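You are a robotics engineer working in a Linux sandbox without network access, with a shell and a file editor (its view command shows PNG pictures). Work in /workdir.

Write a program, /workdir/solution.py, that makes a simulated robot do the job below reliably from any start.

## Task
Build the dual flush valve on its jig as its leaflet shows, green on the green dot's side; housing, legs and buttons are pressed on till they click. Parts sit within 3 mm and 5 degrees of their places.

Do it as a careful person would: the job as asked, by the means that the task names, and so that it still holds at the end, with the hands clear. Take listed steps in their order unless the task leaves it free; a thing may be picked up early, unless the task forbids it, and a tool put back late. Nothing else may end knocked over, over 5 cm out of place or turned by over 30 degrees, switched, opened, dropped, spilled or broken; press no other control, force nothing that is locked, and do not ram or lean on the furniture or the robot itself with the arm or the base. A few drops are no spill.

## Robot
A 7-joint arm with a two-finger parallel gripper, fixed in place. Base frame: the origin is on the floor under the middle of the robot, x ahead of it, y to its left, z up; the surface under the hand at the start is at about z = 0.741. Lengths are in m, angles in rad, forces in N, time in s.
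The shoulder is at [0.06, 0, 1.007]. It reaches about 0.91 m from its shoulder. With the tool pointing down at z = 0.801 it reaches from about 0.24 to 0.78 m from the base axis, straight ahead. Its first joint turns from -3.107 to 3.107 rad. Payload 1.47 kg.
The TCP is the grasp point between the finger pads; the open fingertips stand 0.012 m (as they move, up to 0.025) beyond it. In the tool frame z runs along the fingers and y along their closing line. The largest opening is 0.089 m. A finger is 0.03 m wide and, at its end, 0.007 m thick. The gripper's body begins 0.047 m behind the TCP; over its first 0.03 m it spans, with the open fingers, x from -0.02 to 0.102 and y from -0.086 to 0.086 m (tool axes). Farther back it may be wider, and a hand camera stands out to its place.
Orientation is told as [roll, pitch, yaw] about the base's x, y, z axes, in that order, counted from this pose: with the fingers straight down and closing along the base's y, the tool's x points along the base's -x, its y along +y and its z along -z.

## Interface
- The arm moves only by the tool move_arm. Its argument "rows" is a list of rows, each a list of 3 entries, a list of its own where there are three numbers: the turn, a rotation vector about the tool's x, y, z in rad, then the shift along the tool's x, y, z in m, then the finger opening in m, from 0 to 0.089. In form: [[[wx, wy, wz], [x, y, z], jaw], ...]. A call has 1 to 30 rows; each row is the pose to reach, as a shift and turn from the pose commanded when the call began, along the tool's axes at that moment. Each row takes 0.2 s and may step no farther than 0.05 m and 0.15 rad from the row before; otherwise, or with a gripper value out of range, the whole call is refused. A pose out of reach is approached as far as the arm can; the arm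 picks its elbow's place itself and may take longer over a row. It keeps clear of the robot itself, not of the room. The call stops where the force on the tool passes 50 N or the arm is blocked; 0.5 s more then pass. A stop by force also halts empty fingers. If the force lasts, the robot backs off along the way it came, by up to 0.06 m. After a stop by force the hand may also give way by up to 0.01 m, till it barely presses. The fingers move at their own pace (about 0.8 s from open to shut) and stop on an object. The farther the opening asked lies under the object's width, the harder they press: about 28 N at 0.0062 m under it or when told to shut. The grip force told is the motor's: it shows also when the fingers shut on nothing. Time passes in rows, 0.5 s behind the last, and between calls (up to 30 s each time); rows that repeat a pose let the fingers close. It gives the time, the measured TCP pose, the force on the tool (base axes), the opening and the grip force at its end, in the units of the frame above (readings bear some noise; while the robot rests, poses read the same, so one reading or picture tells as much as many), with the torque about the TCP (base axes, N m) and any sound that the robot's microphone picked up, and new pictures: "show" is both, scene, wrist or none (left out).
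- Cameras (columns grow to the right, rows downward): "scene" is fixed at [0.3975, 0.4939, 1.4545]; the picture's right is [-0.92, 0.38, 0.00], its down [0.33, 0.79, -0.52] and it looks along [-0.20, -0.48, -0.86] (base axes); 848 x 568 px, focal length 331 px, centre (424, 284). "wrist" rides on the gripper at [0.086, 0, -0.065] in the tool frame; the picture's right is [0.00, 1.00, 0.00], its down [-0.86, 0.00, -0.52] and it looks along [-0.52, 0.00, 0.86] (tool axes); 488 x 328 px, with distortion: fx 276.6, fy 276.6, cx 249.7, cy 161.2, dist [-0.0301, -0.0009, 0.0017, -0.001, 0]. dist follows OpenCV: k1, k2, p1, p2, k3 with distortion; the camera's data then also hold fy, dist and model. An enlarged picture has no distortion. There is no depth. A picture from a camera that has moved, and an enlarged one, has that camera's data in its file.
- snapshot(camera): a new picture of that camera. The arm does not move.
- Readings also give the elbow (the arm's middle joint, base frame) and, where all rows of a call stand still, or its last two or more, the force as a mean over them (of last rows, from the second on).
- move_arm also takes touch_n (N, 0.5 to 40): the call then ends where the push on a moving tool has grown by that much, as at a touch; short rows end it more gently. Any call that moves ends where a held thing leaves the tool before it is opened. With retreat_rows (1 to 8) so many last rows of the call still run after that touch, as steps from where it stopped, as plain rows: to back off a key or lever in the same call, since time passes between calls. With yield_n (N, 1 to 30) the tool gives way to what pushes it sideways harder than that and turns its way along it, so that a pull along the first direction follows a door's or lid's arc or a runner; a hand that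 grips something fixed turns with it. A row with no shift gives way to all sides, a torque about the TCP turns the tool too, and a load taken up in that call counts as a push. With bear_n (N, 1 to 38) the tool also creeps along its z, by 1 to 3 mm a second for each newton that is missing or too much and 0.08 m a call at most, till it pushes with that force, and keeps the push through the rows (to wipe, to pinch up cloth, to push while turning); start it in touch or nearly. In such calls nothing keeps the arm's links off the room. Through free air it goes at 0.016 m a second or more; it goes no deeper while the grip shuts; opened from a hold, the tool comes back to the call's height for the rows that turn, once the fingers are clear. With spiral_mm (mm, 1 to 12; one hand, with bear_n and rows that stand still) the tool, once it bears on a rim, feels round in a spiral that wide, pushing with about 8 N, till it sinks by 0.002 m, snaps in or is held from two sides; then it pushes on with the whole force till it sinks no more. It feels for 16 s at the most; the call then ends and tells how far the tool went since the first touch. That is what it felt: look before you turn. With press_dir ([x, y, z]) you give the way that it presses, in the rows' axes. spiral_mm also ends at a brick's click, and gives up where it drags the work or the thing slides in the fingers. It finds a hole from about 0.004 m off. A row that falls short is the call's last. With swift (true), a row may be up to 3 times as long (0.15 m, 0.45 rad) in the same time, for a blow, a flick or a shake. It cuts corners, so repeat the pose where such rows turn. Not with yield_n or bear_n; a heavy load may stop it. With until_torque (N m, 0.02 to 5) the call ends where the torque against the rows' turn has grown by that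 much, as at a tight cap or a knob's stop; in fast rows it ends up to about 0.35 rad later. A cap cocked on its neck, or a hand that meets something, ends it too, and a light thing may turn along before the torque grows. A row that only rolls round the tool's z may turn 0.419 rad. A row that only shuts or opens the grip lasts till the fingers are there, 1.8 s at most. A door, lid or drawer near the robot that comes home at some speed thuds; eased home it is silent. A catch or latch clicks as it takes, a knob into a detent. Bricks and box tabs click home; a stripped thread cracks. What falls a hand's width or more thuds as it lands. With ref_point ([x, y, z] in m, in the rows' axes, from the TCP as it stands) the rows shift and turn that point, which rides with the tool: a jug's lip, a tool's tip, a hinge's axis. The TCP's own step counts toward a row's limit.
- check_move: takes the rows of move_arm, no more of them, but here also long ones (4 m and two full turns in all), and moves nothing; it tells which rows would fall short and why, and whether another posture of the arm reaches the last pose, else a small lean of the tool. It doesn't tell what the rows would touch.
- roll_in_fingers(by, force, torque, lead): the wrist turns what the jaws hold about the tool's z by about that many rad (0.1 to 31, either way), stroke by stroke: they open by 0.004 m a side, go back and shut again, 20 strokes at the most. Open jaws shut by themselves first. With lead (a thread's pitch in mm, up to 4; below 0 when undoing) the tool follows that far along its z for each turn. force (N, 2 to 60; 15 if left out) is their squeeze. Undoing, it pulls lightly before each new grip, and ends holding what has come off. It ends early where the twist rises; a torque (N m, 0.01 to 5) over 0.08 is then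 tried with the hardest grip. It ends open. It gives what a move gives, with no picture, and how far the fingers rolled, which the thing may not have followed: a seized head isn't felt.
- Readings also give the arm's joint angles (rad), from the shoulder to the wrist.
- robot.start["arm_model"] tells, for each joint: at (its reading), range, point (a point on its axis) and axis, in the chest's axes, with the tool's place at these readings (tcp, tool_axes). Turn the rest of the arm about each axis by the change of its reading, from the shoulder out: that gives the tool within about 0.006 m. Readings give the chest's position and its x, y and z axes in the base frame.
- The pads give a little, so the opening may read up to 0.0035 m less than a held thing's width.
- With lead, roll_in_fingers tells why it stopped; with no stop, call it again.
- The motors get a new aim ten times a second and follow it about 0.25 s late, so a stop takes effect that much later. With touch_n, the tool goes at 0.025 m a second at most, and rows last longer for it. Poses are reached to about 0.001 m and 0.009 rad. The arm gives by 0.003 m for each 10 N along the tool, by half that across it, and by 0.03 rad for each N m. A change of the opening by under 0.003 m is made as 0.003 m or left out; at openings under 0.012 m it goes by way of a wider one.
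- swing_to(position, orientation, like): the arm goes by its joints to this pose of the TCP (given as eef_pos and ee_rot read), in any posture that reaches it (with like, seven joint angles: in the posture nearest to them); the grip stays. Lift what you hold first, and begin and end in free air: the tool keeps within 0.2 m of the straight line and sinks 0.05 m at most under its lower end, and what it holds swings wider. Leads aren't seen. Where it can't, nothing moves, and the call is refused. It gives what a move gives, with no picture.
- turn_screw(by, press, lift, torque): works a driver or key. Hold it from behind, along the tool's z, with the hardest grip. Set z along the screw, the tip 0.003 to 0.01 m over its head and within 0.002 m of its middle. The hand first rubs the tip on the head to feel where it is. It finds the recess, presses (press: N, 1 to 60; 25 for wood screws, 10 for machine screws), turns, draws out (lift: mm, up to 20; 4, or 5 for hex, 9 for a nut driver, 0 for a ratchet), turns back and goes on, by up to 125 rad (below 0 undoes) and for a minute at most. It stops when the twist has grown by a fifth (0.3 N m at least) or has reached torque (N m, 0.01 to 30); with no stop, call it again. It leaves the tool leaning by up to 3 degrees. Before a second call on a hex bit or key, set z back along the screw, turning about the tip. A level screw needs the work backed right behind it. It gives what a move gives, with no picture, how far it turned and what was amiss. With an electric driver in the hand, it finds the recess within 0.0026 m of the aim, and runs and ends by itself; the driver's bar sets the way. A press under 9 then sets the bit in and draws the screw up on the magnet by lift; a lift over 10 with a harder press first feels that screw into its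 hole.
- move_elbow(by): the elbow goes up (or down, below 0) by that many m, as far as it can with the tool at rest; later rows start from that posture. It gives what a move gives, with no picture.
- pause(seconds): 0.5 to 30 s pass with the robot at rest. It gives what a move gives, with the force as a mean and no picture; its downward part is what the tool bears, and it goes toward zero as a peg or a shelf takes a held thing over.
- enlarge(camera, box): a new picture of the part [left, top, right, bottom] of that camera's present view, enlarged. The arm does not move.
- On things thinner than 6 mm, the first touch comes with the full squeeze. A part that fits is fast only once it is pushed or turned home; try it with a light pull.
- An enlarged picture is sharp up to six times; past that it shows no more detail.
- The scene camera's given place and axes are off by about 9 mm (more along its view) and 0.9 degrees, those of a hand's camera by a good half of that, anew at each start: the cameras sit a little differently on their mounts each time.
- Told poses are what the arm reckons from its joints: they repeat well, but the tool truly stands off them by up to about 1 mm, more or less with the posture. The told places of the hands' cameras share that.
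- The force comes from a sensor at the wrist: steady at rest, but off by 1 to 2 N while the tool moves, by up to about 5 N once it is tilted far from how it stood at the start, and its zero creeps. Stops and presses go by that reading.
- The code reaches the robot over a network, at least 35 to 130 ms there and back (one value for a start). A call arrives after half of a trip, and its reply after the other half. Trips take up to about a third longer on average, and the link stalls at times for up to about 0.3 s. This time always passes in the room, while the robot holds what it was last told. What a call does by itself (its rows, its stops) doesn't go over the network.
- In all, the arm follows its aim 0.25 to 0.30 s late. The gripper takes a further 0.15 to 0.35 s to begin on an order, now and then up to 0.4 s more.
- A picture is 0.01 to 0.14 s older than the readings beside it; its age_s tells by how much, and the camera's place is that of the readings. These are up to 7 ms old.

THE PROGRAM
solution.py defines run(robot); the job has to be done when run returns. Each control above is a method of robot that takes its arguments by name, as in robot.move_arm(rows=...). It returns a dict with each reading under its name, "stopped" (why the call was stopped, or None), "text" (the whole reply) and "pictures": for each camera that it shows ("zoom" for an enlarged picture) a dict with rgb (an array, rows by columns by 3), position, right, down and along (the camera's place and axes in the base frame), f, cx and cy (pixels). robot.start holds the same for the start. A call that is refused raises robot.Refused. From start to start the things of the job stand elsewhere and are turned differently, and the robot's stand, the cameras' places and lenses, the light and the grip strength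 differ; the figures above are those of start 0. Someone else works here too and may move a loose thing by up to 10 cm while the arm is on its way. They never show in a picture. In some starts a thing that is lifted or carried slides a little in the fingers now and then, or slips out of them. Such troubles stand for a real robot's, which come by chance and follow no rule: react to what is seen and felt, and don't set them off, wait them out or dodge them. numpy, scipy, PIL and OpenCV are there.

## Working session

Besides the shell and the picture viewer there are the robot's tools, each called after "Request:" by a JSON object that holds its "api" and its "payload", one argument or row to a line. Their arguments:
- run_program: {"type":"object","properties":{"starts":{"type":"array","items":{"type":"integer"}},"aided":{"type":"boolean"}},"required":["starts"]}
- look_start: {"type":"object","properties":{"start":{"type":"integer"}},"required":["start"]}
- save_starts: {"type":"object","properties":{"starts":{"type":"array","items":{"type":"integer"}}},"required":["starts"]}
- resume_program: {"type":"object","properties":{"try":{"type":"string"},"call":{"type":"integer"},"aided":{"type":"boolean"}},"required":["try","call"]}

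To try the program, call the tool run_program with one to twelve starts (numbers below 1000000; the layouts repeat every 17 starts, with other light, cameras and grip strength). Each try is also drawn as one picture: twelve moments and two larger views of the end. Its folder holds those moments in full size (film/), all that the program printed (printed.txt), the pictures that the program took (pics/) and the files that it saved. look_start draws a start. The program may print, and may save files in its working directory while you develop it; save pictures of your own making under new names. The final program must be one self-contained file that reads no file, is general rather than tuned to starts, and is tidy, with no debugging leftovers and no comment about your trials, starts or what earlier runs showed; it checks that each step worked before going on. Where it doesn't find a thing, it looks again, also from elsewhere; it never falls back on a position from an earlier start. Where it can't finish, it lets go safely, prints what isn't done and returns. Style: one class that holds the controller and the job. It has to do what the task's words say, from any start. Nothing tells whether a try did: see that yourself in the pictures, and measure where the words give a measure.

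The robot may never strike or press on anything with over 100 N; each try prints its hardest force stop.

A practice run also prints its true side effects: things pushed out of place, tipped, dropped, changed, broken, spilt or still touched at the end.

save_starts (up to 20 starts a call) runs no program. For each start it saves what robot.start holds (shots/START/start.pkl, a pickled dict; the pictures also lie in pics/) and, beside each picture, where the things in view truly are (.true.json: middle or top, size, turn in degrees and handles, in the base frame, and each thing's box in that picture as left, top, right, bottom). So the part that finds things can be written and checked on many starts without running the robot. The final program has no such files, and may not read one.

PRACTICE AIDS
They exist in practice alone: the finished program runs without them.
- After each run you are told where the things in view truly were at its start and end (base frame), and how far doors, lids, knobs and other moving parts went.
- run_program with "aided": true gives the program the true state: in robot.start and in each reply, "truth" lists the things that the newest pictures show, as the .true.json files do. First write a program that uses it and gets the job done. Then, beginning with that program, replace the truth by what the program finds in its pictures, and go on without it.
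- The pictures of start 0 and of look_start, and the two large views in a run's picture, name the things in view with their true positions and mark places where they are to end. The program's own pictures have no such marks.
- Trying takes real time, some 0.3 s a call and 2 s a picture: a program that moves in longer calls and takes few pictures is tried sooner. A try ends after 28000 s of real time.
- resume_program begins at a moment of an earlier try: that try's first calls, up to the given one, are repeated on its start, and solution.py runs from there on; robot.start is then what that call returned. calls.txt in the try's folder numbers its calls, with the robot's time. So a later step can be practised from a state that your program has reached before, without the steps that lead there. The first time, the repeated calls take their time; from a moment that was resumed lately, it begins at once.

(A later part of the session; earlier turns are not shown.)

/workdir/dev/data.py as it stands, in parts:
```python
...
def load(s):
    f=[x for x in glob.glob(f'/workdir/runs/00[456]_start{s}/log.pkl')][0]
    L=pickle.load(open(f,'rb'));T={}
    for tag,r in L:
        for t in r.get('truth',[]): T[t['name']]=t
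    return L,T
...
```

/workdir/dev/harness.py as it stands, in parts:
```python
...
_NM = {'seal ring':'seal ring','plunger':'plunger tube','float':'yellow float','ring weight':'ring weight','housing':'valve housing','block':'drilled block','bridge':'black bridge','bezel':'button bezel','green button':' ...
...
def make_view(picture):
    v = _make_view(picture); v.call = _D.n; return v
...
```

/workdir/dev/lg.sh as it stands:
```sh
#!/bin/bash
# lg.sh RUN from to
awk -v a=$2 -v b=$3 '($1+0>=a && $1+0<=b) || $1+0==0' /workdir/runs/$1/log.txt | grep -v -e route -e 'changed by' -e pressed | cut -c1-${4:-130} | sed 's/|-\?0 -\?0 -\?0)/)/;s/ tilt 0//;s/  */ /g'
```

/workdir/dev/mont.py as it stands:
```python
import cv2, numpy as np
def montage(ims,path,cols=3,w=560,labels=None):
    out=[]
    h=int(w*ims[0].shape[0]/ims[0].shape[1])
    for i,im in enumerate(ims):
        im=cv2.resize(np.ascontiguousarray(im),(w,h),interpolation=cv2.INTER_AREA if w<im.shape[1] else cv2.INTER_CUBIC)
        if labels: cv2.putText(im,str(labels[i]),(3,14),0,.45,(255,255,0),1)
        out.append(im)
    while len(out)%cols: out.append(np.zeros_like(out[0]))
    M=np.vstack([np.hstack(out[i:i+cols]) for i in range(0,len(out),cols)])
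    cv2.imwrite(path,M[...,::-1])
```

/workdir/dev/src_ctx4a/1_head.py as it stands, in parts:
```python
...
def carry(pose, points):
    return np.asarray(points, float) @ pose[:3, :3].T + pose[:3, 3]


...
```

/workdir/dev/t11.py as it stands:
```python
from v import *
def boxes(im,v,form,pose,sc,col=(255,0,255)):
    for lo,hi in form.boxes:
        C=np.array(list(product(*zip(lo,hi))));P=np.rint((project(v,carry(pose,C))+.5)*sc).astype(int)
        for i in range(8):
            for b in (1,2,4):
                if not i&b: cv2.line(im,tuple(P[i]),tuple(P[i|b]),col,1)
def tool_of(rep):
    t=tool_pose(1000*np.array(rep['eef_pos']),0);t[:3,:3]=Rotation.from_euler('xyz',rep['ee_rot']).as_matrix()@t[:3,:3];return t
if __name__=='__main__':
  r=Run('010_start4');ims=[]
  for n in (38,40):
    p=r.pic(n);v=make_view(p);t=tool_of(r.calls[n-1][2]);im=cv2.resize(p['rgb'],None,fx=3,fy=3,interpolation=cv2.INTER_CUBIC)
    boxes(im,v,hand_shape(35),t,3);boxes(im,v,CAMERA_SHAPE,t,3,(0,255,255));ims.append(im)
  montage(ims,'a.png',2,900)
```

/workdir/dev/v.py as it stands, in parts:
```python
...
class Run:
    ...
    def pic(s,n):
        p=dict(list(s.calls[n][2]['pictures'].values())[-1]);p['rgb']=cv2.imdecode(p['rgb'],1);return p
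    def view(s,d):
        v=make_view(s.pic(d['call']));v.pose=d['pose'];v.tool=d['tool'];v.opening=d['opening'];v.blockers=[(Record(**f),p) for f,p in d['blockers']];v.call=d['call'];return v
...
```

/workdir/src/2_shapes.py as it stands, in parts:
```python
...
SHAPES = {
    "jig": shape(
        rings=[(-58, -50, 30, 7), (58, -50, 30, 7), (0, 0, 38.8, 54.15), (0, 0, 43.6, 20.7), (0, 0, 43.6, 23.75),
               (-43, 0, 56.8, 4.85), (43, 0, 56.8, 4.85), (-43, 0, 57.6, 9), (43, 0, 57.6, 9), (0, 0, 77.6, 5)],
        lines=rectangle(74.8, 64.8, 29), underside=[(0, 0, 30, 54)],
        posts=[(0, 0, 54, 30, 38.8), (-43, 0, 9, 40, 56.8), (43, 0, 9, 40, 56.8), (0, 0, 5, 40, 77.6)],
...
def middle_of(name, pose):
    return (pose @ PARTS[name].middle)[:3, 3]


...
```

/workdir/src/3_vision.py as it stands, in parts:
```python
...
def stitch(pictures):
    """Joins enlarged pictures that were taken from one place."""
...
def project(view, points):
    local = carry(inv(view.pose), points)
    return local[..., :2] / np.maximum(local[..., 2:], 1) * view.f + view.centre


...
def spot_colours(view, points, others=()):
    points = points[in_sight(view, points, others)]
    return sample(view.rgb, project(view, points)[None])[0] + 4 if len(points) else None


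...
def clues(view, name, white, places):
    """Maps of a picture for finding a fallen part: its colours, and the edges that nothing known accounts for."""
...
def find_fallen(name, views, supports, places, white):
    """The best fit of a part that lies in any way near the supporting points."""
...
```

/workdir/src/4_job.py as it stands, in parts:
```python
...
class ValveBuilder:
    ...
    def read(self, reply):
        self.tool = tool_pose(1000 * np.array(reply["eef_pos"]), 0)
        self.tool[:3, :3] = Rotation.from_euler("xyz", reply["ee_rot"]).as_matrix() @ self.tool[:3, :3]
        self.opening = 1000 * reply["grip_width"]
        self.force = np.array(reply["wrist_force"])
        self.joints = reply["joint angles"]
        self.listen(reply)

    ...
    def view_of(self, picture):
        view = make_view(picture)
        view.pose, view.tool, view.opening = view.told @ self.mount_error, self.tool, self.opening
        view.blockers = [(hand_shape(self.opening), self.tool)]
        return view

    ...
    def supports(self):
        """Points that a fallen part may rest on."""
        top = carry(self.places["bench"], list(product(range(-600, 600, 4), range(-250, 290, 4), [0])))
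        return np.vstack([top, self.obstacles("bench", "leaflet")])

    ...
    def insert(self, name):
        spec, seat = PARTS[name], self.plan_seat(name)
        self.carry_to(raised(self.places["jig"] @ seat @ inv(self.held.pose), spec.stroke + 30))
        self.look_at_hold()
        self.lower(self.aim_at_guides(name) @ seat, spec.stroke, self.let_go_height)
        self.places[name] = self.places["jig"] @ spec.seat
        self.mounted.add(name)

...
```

View /workdir/dev/a.png

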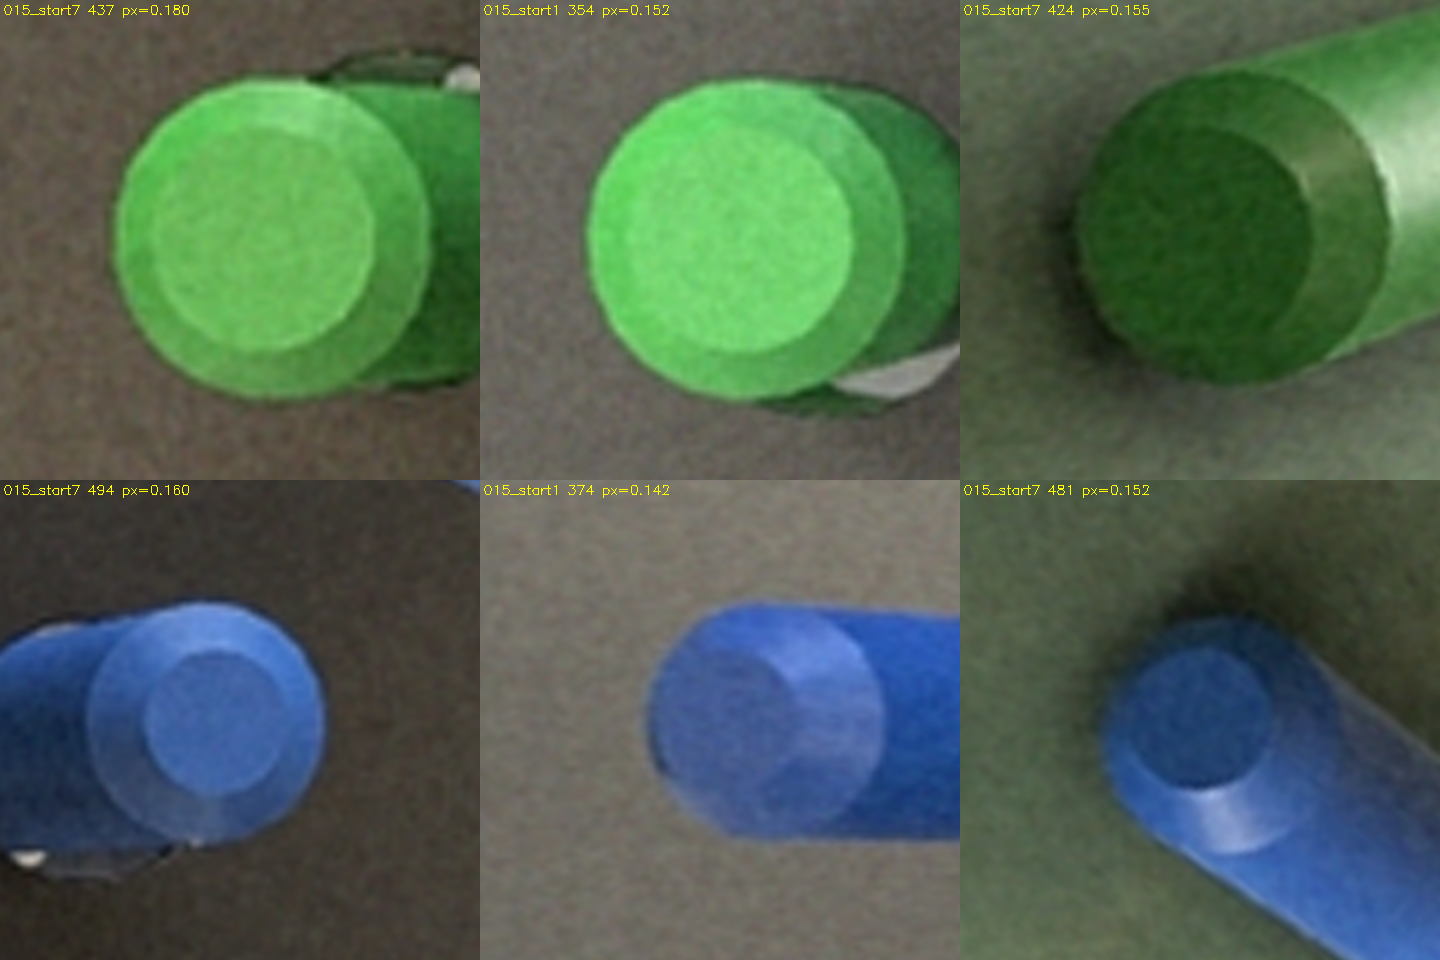

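```bash
cd /workdir/dev; python3 ev.py 011 012 | cut -c1-200 | head -40; python3 v.py 015_start7 w400 c4 690 694 703 706 015_start11 480 483
```

```text
011_start1 green rod slide@224 +18.0s [ 0.3 -1.6 1.6] tilt 2; blue rod OUT@247 +6.7s row ['20']/22 moved [-160. 210. 186.] thud
011_start2 first leg OUT@130 +6.9s row ['19']/22 moved [-79. 68. 140.] thud
011_start3 housing OUT@103 +4.7s row ['12']/22 moved [ 60. -44. 163.] thud
011_start5 
011_start6 float slide@75 +6.6s [-0. 0.6 -4.8] tilt 0; ring weight OUT@91 +3.6s row ['8']/22 moved [ -1. 0. 163.] thud
011_start8 
012_start0 blue button OUT@282 +10.5s row ['15']/22 moved [ 0. 0. 104.] thud
012_start12 
012_start13 green button slide@250 +12.0s [-0.8 2.3 -0.5] tilt 0; blue button OUT@276 +4.4s row ['10']/22 moved [ -0. -0. 125.] thud
012_start16 
012_start4 seal ring OUT@44 +3.8s row ['8']/20 moved [78. 8. 41.] None; bezel OUT@256 +3.3s row ['8']/22 moved [ 3. 5. 25.] None
012_start9 housing OUT@126 +5.5s row ['17']/22 moved [185. -26. 143.] None
```

View /workdir/dev/a.png

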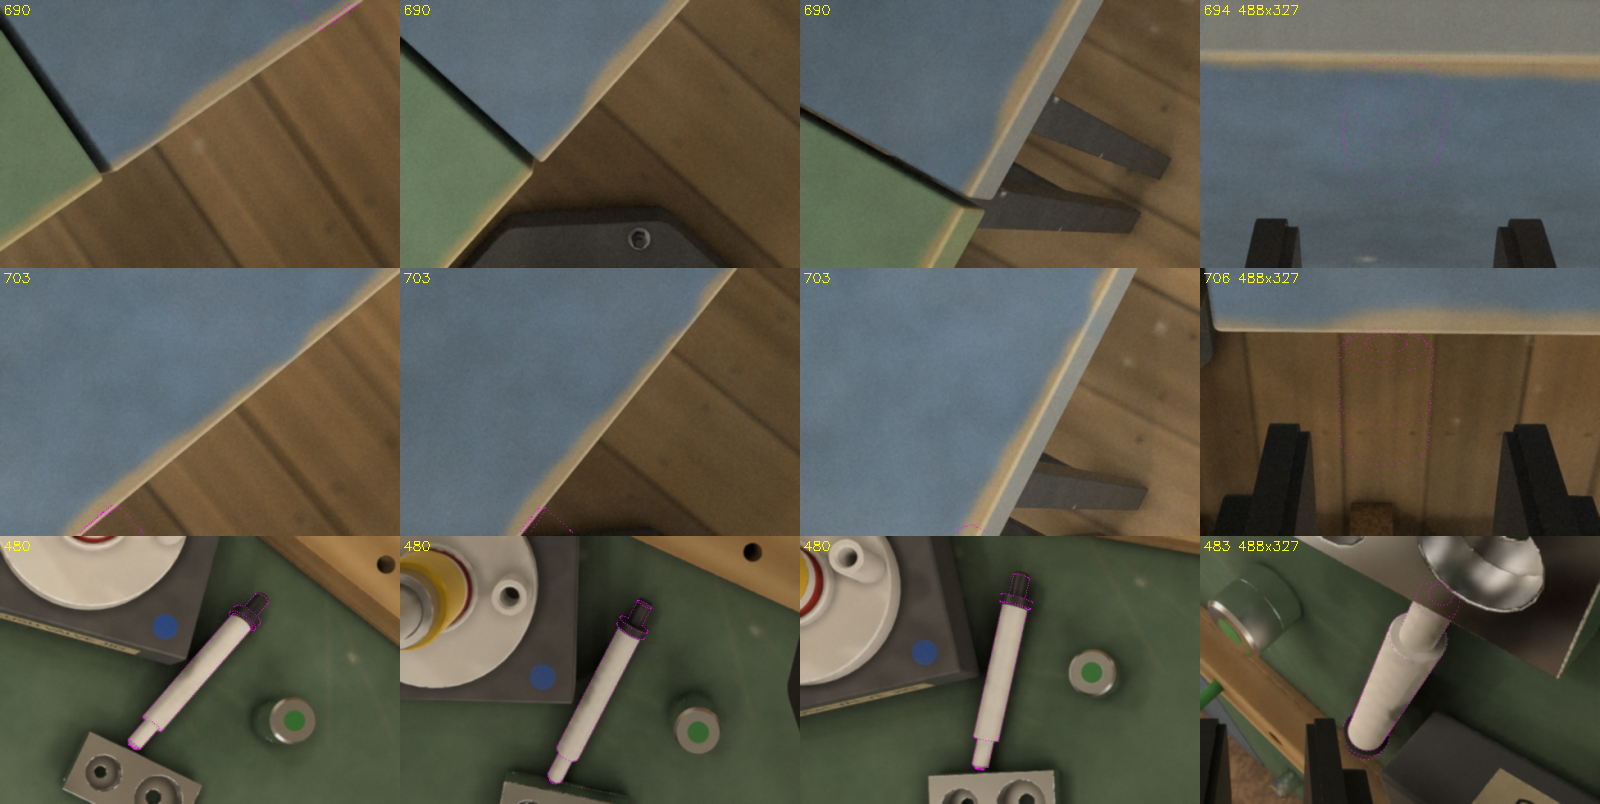

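```bash
cd /workdir/dev && ./lg.sh 015_start11 451 523 | grep -v spot; python3 - <<'E'
import pickle,numpy as np
d=pickle.load(open('/workdir/runs/015_start11/log.pkl','rb'))
for n in list(range(457,465))+list(range(481,486)):
    k,kw,r=d['calls'][n]
    print(n,k,len(kw.get('rows',[])),r.get('eef_pos'),r.get('ee_rot'),r.get('wrist_force'),r.get('grip_width'),str(r.get('stopped'))[:70],[(t['centre']) for t in r.get('truth') or [] if 'leg' in t['name'] and t.get('tilt',0)>40])
E
./lg.sh 015_start7 659 690
```

```text
451 NOTE search second leg 1.18 [90. -66. 9.]
457 NOTE inspect second leg 1.25 92 T(-0.2 -1.2 0.6 tilt 91) 
457 grip plan [inf]
457 NOTE shove -10.99 [23.74 -3.55 0. ]
462 == second leg 2
470 NOTE inspect second leg 1.29 91 T(-0.2 -1.1 0.4 tilt 91) 
470 grip plan [inf]
470 NOTE shove -12.05 [23.73 -3.61 0. ]
473 == second leg 3
480 NOTE inspect second leg 1.28 91 T(-0.2 -1.2 0.7 tilt 91) 
480 grip plan [85.01 1.01 2.86 1.1 0. 6. 0. 0. 0.95]
483 measure second leg s0.78 v0.96 d(0.98 -0.86 0.27|-0 -0 3) T(-1.4 -0.6 -0.4 tilt 91)
485 SETBACK the hand met something on its way to the second leg
485 == second leg 4
493 NOTE inspect second leg 1.28 91 T(-0.6 -1.8 -0.1 tilt 91) 
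493 grip plan [70.38 -1.01 -0.37 1.77 0. 6. 0. 0. 0.77]
495 measure second leg s0.68 v0.62 d(0.98 -1.12 0.00|-0 -0 -5) T(-1.9 -1.0 -0.6 tilt 91)
497 SETBACK the hand met something on its way to the second leg
497 == second leg 5
498 elbow [0.3 0.44 0.77 2.22 -1.35 1.11 1.63] [0.45 0.39 0.6 2.22 -1.29 1.04 1.61] 1.10 0.52
505 NOTE inspect second leg 1.26 91 T(-0.6 -1.1 0.2 tilt 91) 
505 grip plan [81.29 -1.01 -0.37 2.09 0. 6. 0. 0. 0.77]
507 measure second leg s0.69 v0.62 d(1.26 -1.28 0.00|-0 0 -4) T(-2.2 -0.2 0.2 tilt 91)
509 SETBACK the hand met something on its way to the second leg
509 == second leg 6
510 elbow [0.38 0.4 0.68 2.22 -1.31 1.06 1.61] [0.59 0.35 0.45 2.23 -1.25 0.98 1.59] 1.10 0.24
517 NOTE inspect second leg 1.27 92 T(-0.7 -1.2 0.4 tilt 91) 
517 grip plan [83.64 1.01 2.78 2.12 0. 6. 0. 0. 0.77]
520 measure second leg s0.77 v0.81 d(2.07 -0.78 0.42|-0 -0 4) T(-2.9 -0.9 -0.2 tilt 91)
522 SETBACK the hand met something on its way to the second leg
522 NOTE GAVE UP
523 END real 1316 cpu 484
457 enlarge 0 None None None None None [[0.446, 0.338, 0.755]]
458 move_arm 22 [0.3768, 0.3411, 0.9761] [0.033, -0.034, -0.358] [-0.7, -0.1, -0.1] 0.0 None [[0.446, 0.338, 0.755]]
459 move_arm 9 [0.3713, 0.3544, 0.8133] [-0.003, 0.002, -0.145] [-0.6, -0.3, 0.0] 0.0 None [[0.446, 0.338, 0.755]]
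460 move_arm 15 [0.3714, 0.3554, 0.7756] [-0.005, 0.002, -0.145] [-0.7, -0.5, 0.7] 0.0 stopped in row 15: the force on the tool changed by as much as was ask [[0.446, 0.338, 0.755]]
461 move_arm 9 [0.3955, 0.3514, 0.7756] [0.005, 0.002, -0.145] [-0.7, -0.4, -0.2] 0.0 None [[0.446, 0.338, 0.755]]
462 move_arm 7 [0.3948, 0.3518, 0.8155] [0.005, 0.002, -0.145] [-0.8, -0.2, 0.0] 0.0 None [[0.446, 0.338, 0.755]]
463 move_arm 22 [0.3377, 0.3488, 0.9759] [0.211, 0.365, -1.684] [-0.1, -0.3, 1.1] 0.0 None [[0.446, 0.338, 0.755]]
464 move_arm 6 [0.3203, 0.3481, 0.9759] [0.003, 0.539, -2.218] [0.9, -0.4, 1.2] 0.0 None [[0.446, 0.338, 0.755]]
481 move_arm 22 [0.4205, 0.2942, 0.9756] [0.037, -0.761, -0.452] [0.0, -1.3, 1.6] 0.0196 None [[0.446, 0.338, 0.755]]
482 move_arm 16 [0.4145, 0.3351, 0.8109] [-0.881, -0.41, 0.67] [-0.1, -1.7, 1.6] 0.0196 None [[0.446, 0.338, 0.755]]
483 enlarge 0 None None None None None [[0.446, 0.338, 0.755]]
484 move_arm 12 [0.4144, 0.3363, 0.7902] [-0.882, -0.412, 0.672] [-0.5, -1.7, 3.6] 0.0196 stopped in row 8: the force on the tool changed by as much as was aske [[0.447, 0.335, 0.755]]
485 move_arm 6 [0.4145, 0.3357, 0.8109] [-0.875, -0.405, 0.668] [0.0, -1.7, 1.3] 0.0196 None [[0.447, 0.335, 0.755]]
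659 NOTE DROP [175. -27. 177.]
659 SETBACK the blue button slipped out of the fingers
659 == blue button 1
660 elbow [1.03 0.69 -0.79 1.39 0.49 1.26 1.01] [0.82 0.6 -0.46 1.4 0.27 1.2 1.13] 1.20 0.22
682 spot block 0.96 26 [193. 49. 0.] 
682 NOTE search blue button 0.71 [402. -253. 14.]
685 elbow [0.62 -0.4 -0.46 2.57 -0.39 0.42 0.28] [0.62 -0.4 -0.46 2.57 -0.39 0.42 0.28] 1.00 0.56
688 elbow [0.59 0.3 -0.69 1.92 0.39 0.47 -0.26] [0.59 0.3 -0.69 1.92 0.39 0.47 -0.26] 1.00 0.14
690 NOTE inspect blue button 0.89 83 T(31.6 -364.8 -0.5 tilt 90) 
690 grip plan [21.89 1.01 -2.22 16.53 0. 14. 0. 0. 0.56]
```

```bash
cd /workdir/dev && cat ed.py core.py | head -60; cat t24.py t26.py t9.py mock.py
```

```text
class Ed:
    def __init__(e,f): e.f='/workdir/'+f; e.s=open(e.f).read()
    def rep(e,a,b):
        assert e.s.count(a)==1,(e.s.count(a),a); e.s=e.s.replace(a,b); e.save()
    def between(e,a,b,new):
        assert e.s.count(a)==1,(e.s.count(a),a); i=e.s.index(a);j=e.s.index(b,i);e.s=e.s[:i]+new+e.s[j:]; e.save()
    def save(e): open(e.f,'w').write(e.s)
H,S,V,J=(Ed('src/'+n+'.py') for n in('1_head','2_shapes','3_vision','4_job'))
import glob
exec(compile(''.join(open(f).read() for f in sorted(glob.glob('/workdir/src/[0-9]_*.py'))+['/workdir/dev/harness.py']),'/workdir/solution.py','exec'))
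np.set_printoptions(precision=2,suppress=True,linewidth=170)
def draw(view,items,scale=1):
    im=cv2.resize(np.clip(view.rgb,0,255).astype(np.uint8),None,fx=scale,fy=scale,interpolation=cv2.INTER_CUBIC)
    for form,pose,*o in items:
        p=edge_profiles(view,form,pose,0,*o)
        if p:
            for u in (project(view,p.points)+.5)*scale-.5: cv2.circle(im,tuple(np.rint(u).astype(int)),0 if scale<2 else 1,(255,0,255),-1)
    return im
def model_residuals(form,obs,win=.5):
    "obs: list of (view,pose[,others])"
    import copy
    for ring in form.rings:
        f=copy.copy(form);f.rings=[ring];f.lines=[];f.flank=0;A=[];D=[];W=[]
        for v,pose,*o in obs:
            p=edge_profiles(v,f,pose,2*win,*o)
            if not p: continue
            d,w=nearest_edges(p,win);n=p.normals@pose[:3,:3];P=carry(inv(pose),p.points)-ring[:3]
            A.append(np.c_[n,(unit(P)*n).sum(1)]);D.append(d);W.append(w)
        if not A: print(ring,'unseen');continue
        A,D,W=np.vstack(A),np.concatenate(D),np.concatenate(W)
        x=np.linalg.solve((A.T*W)@A+np.eye(4)*.5,(A.T*W)@D)
        print(ring,'->',np.array(ring)+x,'w %.2f rms %.2f'%(W.mean(),np.sqrt((W*(D-A@x)**2).sum()/W.sum())))
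    for line in form.lines:
        f=copy.copy(form);f.rings=[];f.lines=[line];f.flank=0;A=[];D=[];W=[]
        for v,pose,*o in obs:
            p=edge_profiles(v,f,pose,2*win,*o)
            if not p: continue
            d,w=nearest_edges(p,win);A.append(p.normals@pose[:3,:3]);D.append(d);W.append(w)
        if not A: print(line,'unseen');continue
        A,D,W=np.vstack(A),np.concatenate(D),np.concatenate(W)
        x=np.linalg.solve((A.T*W)@A+np.eye(3)*.5,(A.T*W)@D)
        print(np.array(line).ravel(),'shift',x,'w %.2f rms %.2f'%(W.mean(),np.sqrt((W*(D-A@x)**2).sum()/W.sum())))
from t18 import *
from t22 import P as PP
k,m=map(int,sys.argv[1:3]);old={}
for i,D in enumerate(drops()):
    s=D.tag.split()[0];known={n:p for n,p in D.places.items() if n!=D.name};known.update(old.setdefault(s,{}));old[s][D.name]=PP[D.tag]
    if i%m!=k or sys.argv[3:] and D.tag not in sys.argv[3:]: continue
    t0=time.time();V=ov(D);D.places=known;P=supports(D);o=[]
    for t in range(3):
        f=find_fallen(D.name,V,P,known,D.white);c=(f.pose@PARTS[D.name].middle)[:3,3];e=norm(c-D.c);o.append('%.2f/%.2f e%.0f %s'%(f.support,f.merit,e,carry(inv(known['jig']),c).round() if e>20 else ''))
        if e<20: break
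        P=P[norm(P[:,:2]-c[:2],axis=1)>35]
    print(D.name,s,'%.0fs'%(time.time()-t0),'OK' if len(o)==1 else 'BAD',*o,flush=True)
from t18 import *
from t22 import P as PP
import core
def builder(D):
    r=D.run;st=dict(r.calls[0][2]);st['pictures']={'wrist':{**st['pictures']['wrist'],'rgb':cv2.imdecode(st['pictures']['wrist']['rgb'],1)}}
    b=ValveBuilder(Record(start=st));b.places=dict(D.places);b.table=D.table;b.mounted=D.mounted;b.places[D.name]=PP[D.tag];return b
if __name__=='__main__':
  for D in drops():
    if sys.argv[1:] and D.tag not in sys.argv[1:]: continue
    b=builder(D);t0=time.time();spec=PARTS[D.name]
    if spec.reversible and b.places[D.name][2,2]<0: b.places[D.name]=turned_over(spec,b.places[D.name])
    near=min((distance(SHAPES[n],carry(inv(p)@b.places[D.name],SURFACES[D.name])),n) for n,p in b.places.items() if n!=D.name)
    try:
        b.tool=tool_pose(carry(b.places['jig'],(0,0,300)),yaw_of(b.places['jig'])-1.57);b.joints=[0]*7
        g=b.plan_grip(D.name)
        if not g: s,e=b.plan_shove(D.name);o='SHOVE %s'%((e-s)[:3,3]@b.places['jig'][:3,:3]).round()
        else:
            o=' '.join('%.1f'%x for x in (g.cost,*g.info[:3],g.info[-2]))
            b.held=Record(name=D.name,pose=inv(g.tool)@g.turned,stance=g.stance);b.places.pop(D.name);b.tool=raised(g.tool,g.lift);b.joints=[-b.wrist_turn(g.tool)]*7;b.jaw=b.opening=g.stance.width
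            b.travel=lambda *G:[b.route(x,y) for x,y in zip((b.tool,*G),G)]
            if spec.peg and not g.stance.short:
                seat=b.plan_seat(D.name);t=b.places['jig']@seat@inv(b.held.pose);b.carry_to(raised(t,spec.stroke+30));o+=' seat gap %.0f'%b.clearance(raised(t,b.let_go_height()+6),spec.width+8,b.obstacles())
            else:
                r=b.plan_rest();b.travel(raised(r@inv(b.held.pose),14));b.held=None;b.places[D.name]=r;g=b.plan_grip(D.name);o+=' rest %.0f next %.0f'%(norm((middle_of(D.name,r)-D.c)[:2]),g.cost if g else 999)
    except Setback as e: o='FAIL %s'%e
    if D.tilt>5 and not ('seat gap' in o and float(o.split()[-1])>3): print(D.name,D.tag.split()[0],D.tilt,'%.0fs'%(time.time()-t0),'%.0f %s'%near,o,flush=True)
# offline planner test on true layouts
import core
from core import *
from data import *
import sys,time,os
def world(s):
    if not os.path.exists(f'/workdir/dev/w{s}.pkl'):
        L,T=load(s);pickle.dump((L[0][1],T),open(f'/workdir/dev/w{s}.pkl','wb'))
    st,T=pickle.load(open(f'/workdir/dev/w{s}.pkl','rb'));b=ValveBuilder(Record(start=st))
    for n,tn in core._NM.items():
        t=T[tn];b.places[n]=upright(np.r_[t['centre'][:2],t['foot_top_z'][0]]*1000,np.radians(t['yaw']))
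    b.places['bench']=b.places['jig'];b.table=b.places['jig'][2,3]
    for n,sp in PARTS.items():
        if sp.slot is not None: b.places[n]=b.places['block']@sp.slot
    return b
core.LOG=lambda *a: a[0]=="   route" and a[4]<0 and print(*a)
if __name__=='__main__':
  for s in map(int,sys.argv[1:]) if sys.argv[1:] else range(17):
    b=world(s);o=[];t0=time.time();jig=b.places['jig']
    b.tool=tool_pose(carry(jig,(0,0,250)),yaw_of(jig));b.joints=[0]*7
    for n,sp in PARTS.items():
        try:
            g=b.plan_grip(n);b.jaw=b.opening=g.opening
            c=b.route(b.tool,g.above)
            b.held=Record(name=n,pose=inv(g.tool)@g.turned);b.places.pop(n);b.tool=raised(g.tool,g.lift);b.jaw=b.opening=sp.width
            seat=b.plan_seat(n);t=jig@seat@inv(b.held.pose);b.travel=lambda *G:[b.route(x,y) for x,y in zip((b.tool,*G),G)];b.carry_to(raised(t,sp.stroke+30))
            gap=b.clearance(raised(t,6),sp.width+8,b.obstacles());ok=b.strain(t)+b.strain(raised(t,sp.stroke+30))<1
            if g.info[0] or g.info[2]<9 or abs(g.info[3])>.1 or gap<1 or not ok: o.append(f'{n}: p{g.info[0]:.2f} w{g.info[1]:.1f} gap{g.info[2]:.0f} k{g.info[3]:.1f} o{g.info[4]} a{g.info[5]:.0f} sg{gap:.0f}'+' UNREACH'*(not ok))
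            b.tool=raised(t,sp.top-sp.hold+10)
        except Setback as e: o.append(f'{n}: !!{e} {carry(inv(jig),b.places.get(n,b.tool)[:3,3]).round()}')
        b.held=None;b.places[n]=jig@sp.seat
    print(s,'%.0fs'%(time.time()-t0),'; '.join(o))
# kinematic mock with stubbed vision: only catches crashes in the job logic.  usage: mock.py [script]
import core,sys,pickle
from core import *
sys.argv,args=sys.argv[:1],sys.argv[1:]
LOG0=core.LOG
from t9 import world
from v import Run
core.LOG=lambda *a: a[0][:4] in('SETB','NOTE') and print(*[x for x in a if isinstance(x,str)][:2],end='; ')
W=world(1);r=Run('013_start1');st=dict(r.calls[0][2]);st['pictures']={'wrist':{**st['pictures']['wrist'],'rgb':cv2.imdecode(st['pictures']['wrist']['rgb'],1)}};pic=r.pic(3) if r.calls[3][0]=='enlarge' else r.pic([c[0] for c in r.calls].index('enlarge'))
B=[];init=ValveBuilder.__init__
def __init__(s,robot): init(s,robot);B.append(s)
ValveBuilder.__init__=__init__
rng=np.random.default_rng(0)
class Robot:
    start=st
    class Refused(Exception): pass
    def rep(s,T,w):
        return dict(eef_pos=T[:3,3]/1e3,ee_rot=Rotation.from_matrix((T@inv(tool_pose((0,0,0),0)))[:3,:3]).as_euler('xyz'),grip_width=w,wrist_force=[0,0,0],stopped=None,grasp_force=0,time_s=0,heard='snap' if rng.random()<.1 else None,**{'joint angles':[0,0,rng.choice([0,0,0,.6,2]),0,0,0,-wrap(lean_and_yaw(T)[1]-B[0].azimuth(T)-np.pi)]})
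    def move_arm(s,rows,**k):
        P=[np.eye(4)]+[rigid(np.array(x[1])*1e3,x[0]) for x in rows];assert 0<len(rows)<=30
        for a,b in zip(P,P[1:]): d=twist(inv(a)@b);assert norm(d[:3])<=50 and norm(d[3:])<=.15,d
        f=sys._getframe();w=rows[-1][2]
        while f and f.f_code.co_name!='pick': f=f.f_back
        if B[0].held: w=B[0].held.opening/1e3
        elif f: w=max(w,f.f_locals['grip'].stance.width/1e3-.001)
        return s.rep(B[0].tool@P[-1],w)
    def move_elbow(s,by): return s.rep(B[0].tool,B[0].opening/1e3)
    def swing_to(s,position,orientation,like):
        o=s.rep(B[0].tool,B[0].opening/1e3);assert np.allclose(o['ee_rot'],orientation);return o
    def pause(s,seconds): return s.move_elbow(0)
    def enlarge(s,**k): return dict(pictures=dict(zoom=pic))
def calibrate(s): s.places.update(jig=W.places['jig'],bench=W.places['jig']);s.table=W.table;s.white=np.ones(3)*200;s.jaw=89;s.move(tool_pose(carry(W.places['jig'],(0,0,250)),yaw_of(W.places['jig'])))
def spot(s,name,views):
    s.places[name]=W.places[name]
    if name=='block': s.places.update({n:W.places[n] for n in PARTS if PARTS[n].peg and n not in s.mounted|s.fallen})
ValveBuilder.calibrate=calibrate;ValveBuilder.spot=spot
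core.find_leaflet=lambda *a:Record(pose=W.places['leaflet'])
core.fit=lambda views,form,pose,*a,**k:Record(pose=pose,support=.9 if rng.random()>.03 else .1,share=1,count=9)
F={}
def ff(name,*a):
    f=sys._getframe(1)
    if f.f_code.co_name=='search':
        S=list(stances(PARTS[name]));p=W.places['jig']@upright((rng.uniform(-180,-160),rng.uniform(-110,-90),0),rng.choice([0,1.57,1]))@(S[1] if PARTS[name].peg else rng.choice(S)).pose@inv(PARTS[name].middle);F[name]=raised(p,W.table-lowest(p,SURFACES[name]))
    return Record(pose=F[name],merit=1,support=1,share=1)
core.find_fallen=ff
insp=ValveBuilder.inspect
def inspect(s,name,*a):
    if name in s.places: F[name]=s.places[name]
    return insp(s,name,*a)
ValveBuilder.inspect=inspect
for a in args: exec(open(a).read(),core.__dict__)
core._run(core._Spy(Robot()));print('calls',len(core._D.calls))
```

```bash
cd /workdir/dev && cat > t30.py <<'E'
# replays the first search after each slip-out of a run:  t30.py RUN [call]
from v import *
import re,time,core
def replay(run,n):
    r=Run(run);st=dict(r.calls[0][2]);st['pictures']={'wrist':{**st['pictures']['wrist'],'rgb':cv2.imdecode(st['pictures']['wrist']['rgb'],1)}}
    b=ValveBuilder(Record(start=st));f=r.fits[0];v=r.view(f['views'][0]);b.mount_error=inv(v.told)@v.pose
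    jig=dict(f['others'])['bench'];b.table=jig[2,3]
    first=[i for i,c in enumerate(r.calls) if c[0]=='enlarge']
    for i in first[:6]:
        v=make_view(r.pic(i));v.pose=v.told@b.mount_error;w=spot_colours(v,carry(jig,SHAPES['jig'].spots['white']))
        if w is not None and len(w)==12: b.white=np.median(w,0);break
    f=[f for f in r.fits if f['n']>n and len(f['views'])==3][0];b.places={}
    for k,p in f['others']: b.places[k if k!='leg' else 'first leg' if 'first leg' not in b.places and f['name']!='first leg' else 'second leg']=p
    views=[];i=n
    while len(views)<4:
        if all(r.calls[j][0]=='enlarge' for j in range(i-3,i+1)):
            b.read(r.calls[i-4][2]);views.insert(0,b.view_of(stitch([r.pic(j) for j in range(i-3,i+1)])));i-=4
        else: i-=1
    T=[t for t in r.calls[n][2]['truth'] if t['name']==core._NM[f['name']]]
    return b,f['name'],views,[1000*np.array(t['centre']) for t in T]
def events(run):
    L=open(f'/workdir/runs/{run}/log.txt').read().splitlines();arm=0
    for l in L:
        if 'slipped out' in l: arm=1
        if arm and 'NOTE search' in l: arm=0;yield int(l.split()[0]),l
if __name__=='__main__':
  for a in sys.argv[1:]:
    run,*key=a.split(':')
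    for n,l in events(run):
        if key and key[0] not in l: continue
        b,name,V,T=replay(run,n);P=b.supports();o=[]
        for t in range(3):
            f=find_fallen(name,V,P,b.places,b.white);c=middle_of(name,f.pose);e=min(norm(c-x) for x in T)
            o.append('%.2f/%.2f e%.0f %s'%(f.support,f.merit,e,carry(inv(b.places['jig']),c).round() if e>20 else ''));P=P[norm(P[:,:2]-c[:2],axis=1)>30]
            if t and min(norm(P[:,:2]-x[:2],axis=1).min() for x in T)>8: break
        print(run,n,name,carry(inv(b.places['jig']),T[0]).round(),*o,flush=True)
E
python3 t30.py 015_start7:button & python3 t30.py 015_start1:button 015_start2:button; wait
cat > t31.py <<'E'
from t30 import *
b,name,V,T=replay(sys.argv[1],int(sys.argv[2]));ims=[]
for kind in range(3):
  for v in V:
    u=project(v,T[0]).astype(int);m=clues(v,name,b.white,b.places)
    im=[v.rgb,255*np.dstack([m.colours[0],m.colours[0],m.colours[-1]]),255*np.dstack([np.abs(m.edges)]*3)][kind]
    ims.append(cv2.getRectSubPix(np.clip(im,0,255).astype(np.uint8),(110,80),(float(u[0]),float(u[1]))))
montage(ims,'a.png',4,380,['']*12)
E
python3 t31.py 015_start7 682
```

```text
015_start1 451 blue button [130.  32.  10.] 0.55/0.76 e2  0.44/0.54 e433 [ 454. -254.   10.]
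015_start7 682 blue button [189.  -3.  10.] 0.52/0.69 e319 [ 382. -257.   11.] 0.55/0.71 e3 
015_start2 383 blue button [  36. -184.   10.] 0.53/0.74 e2  0.54/0.71 e353 [ 380. -257.   14.]
```

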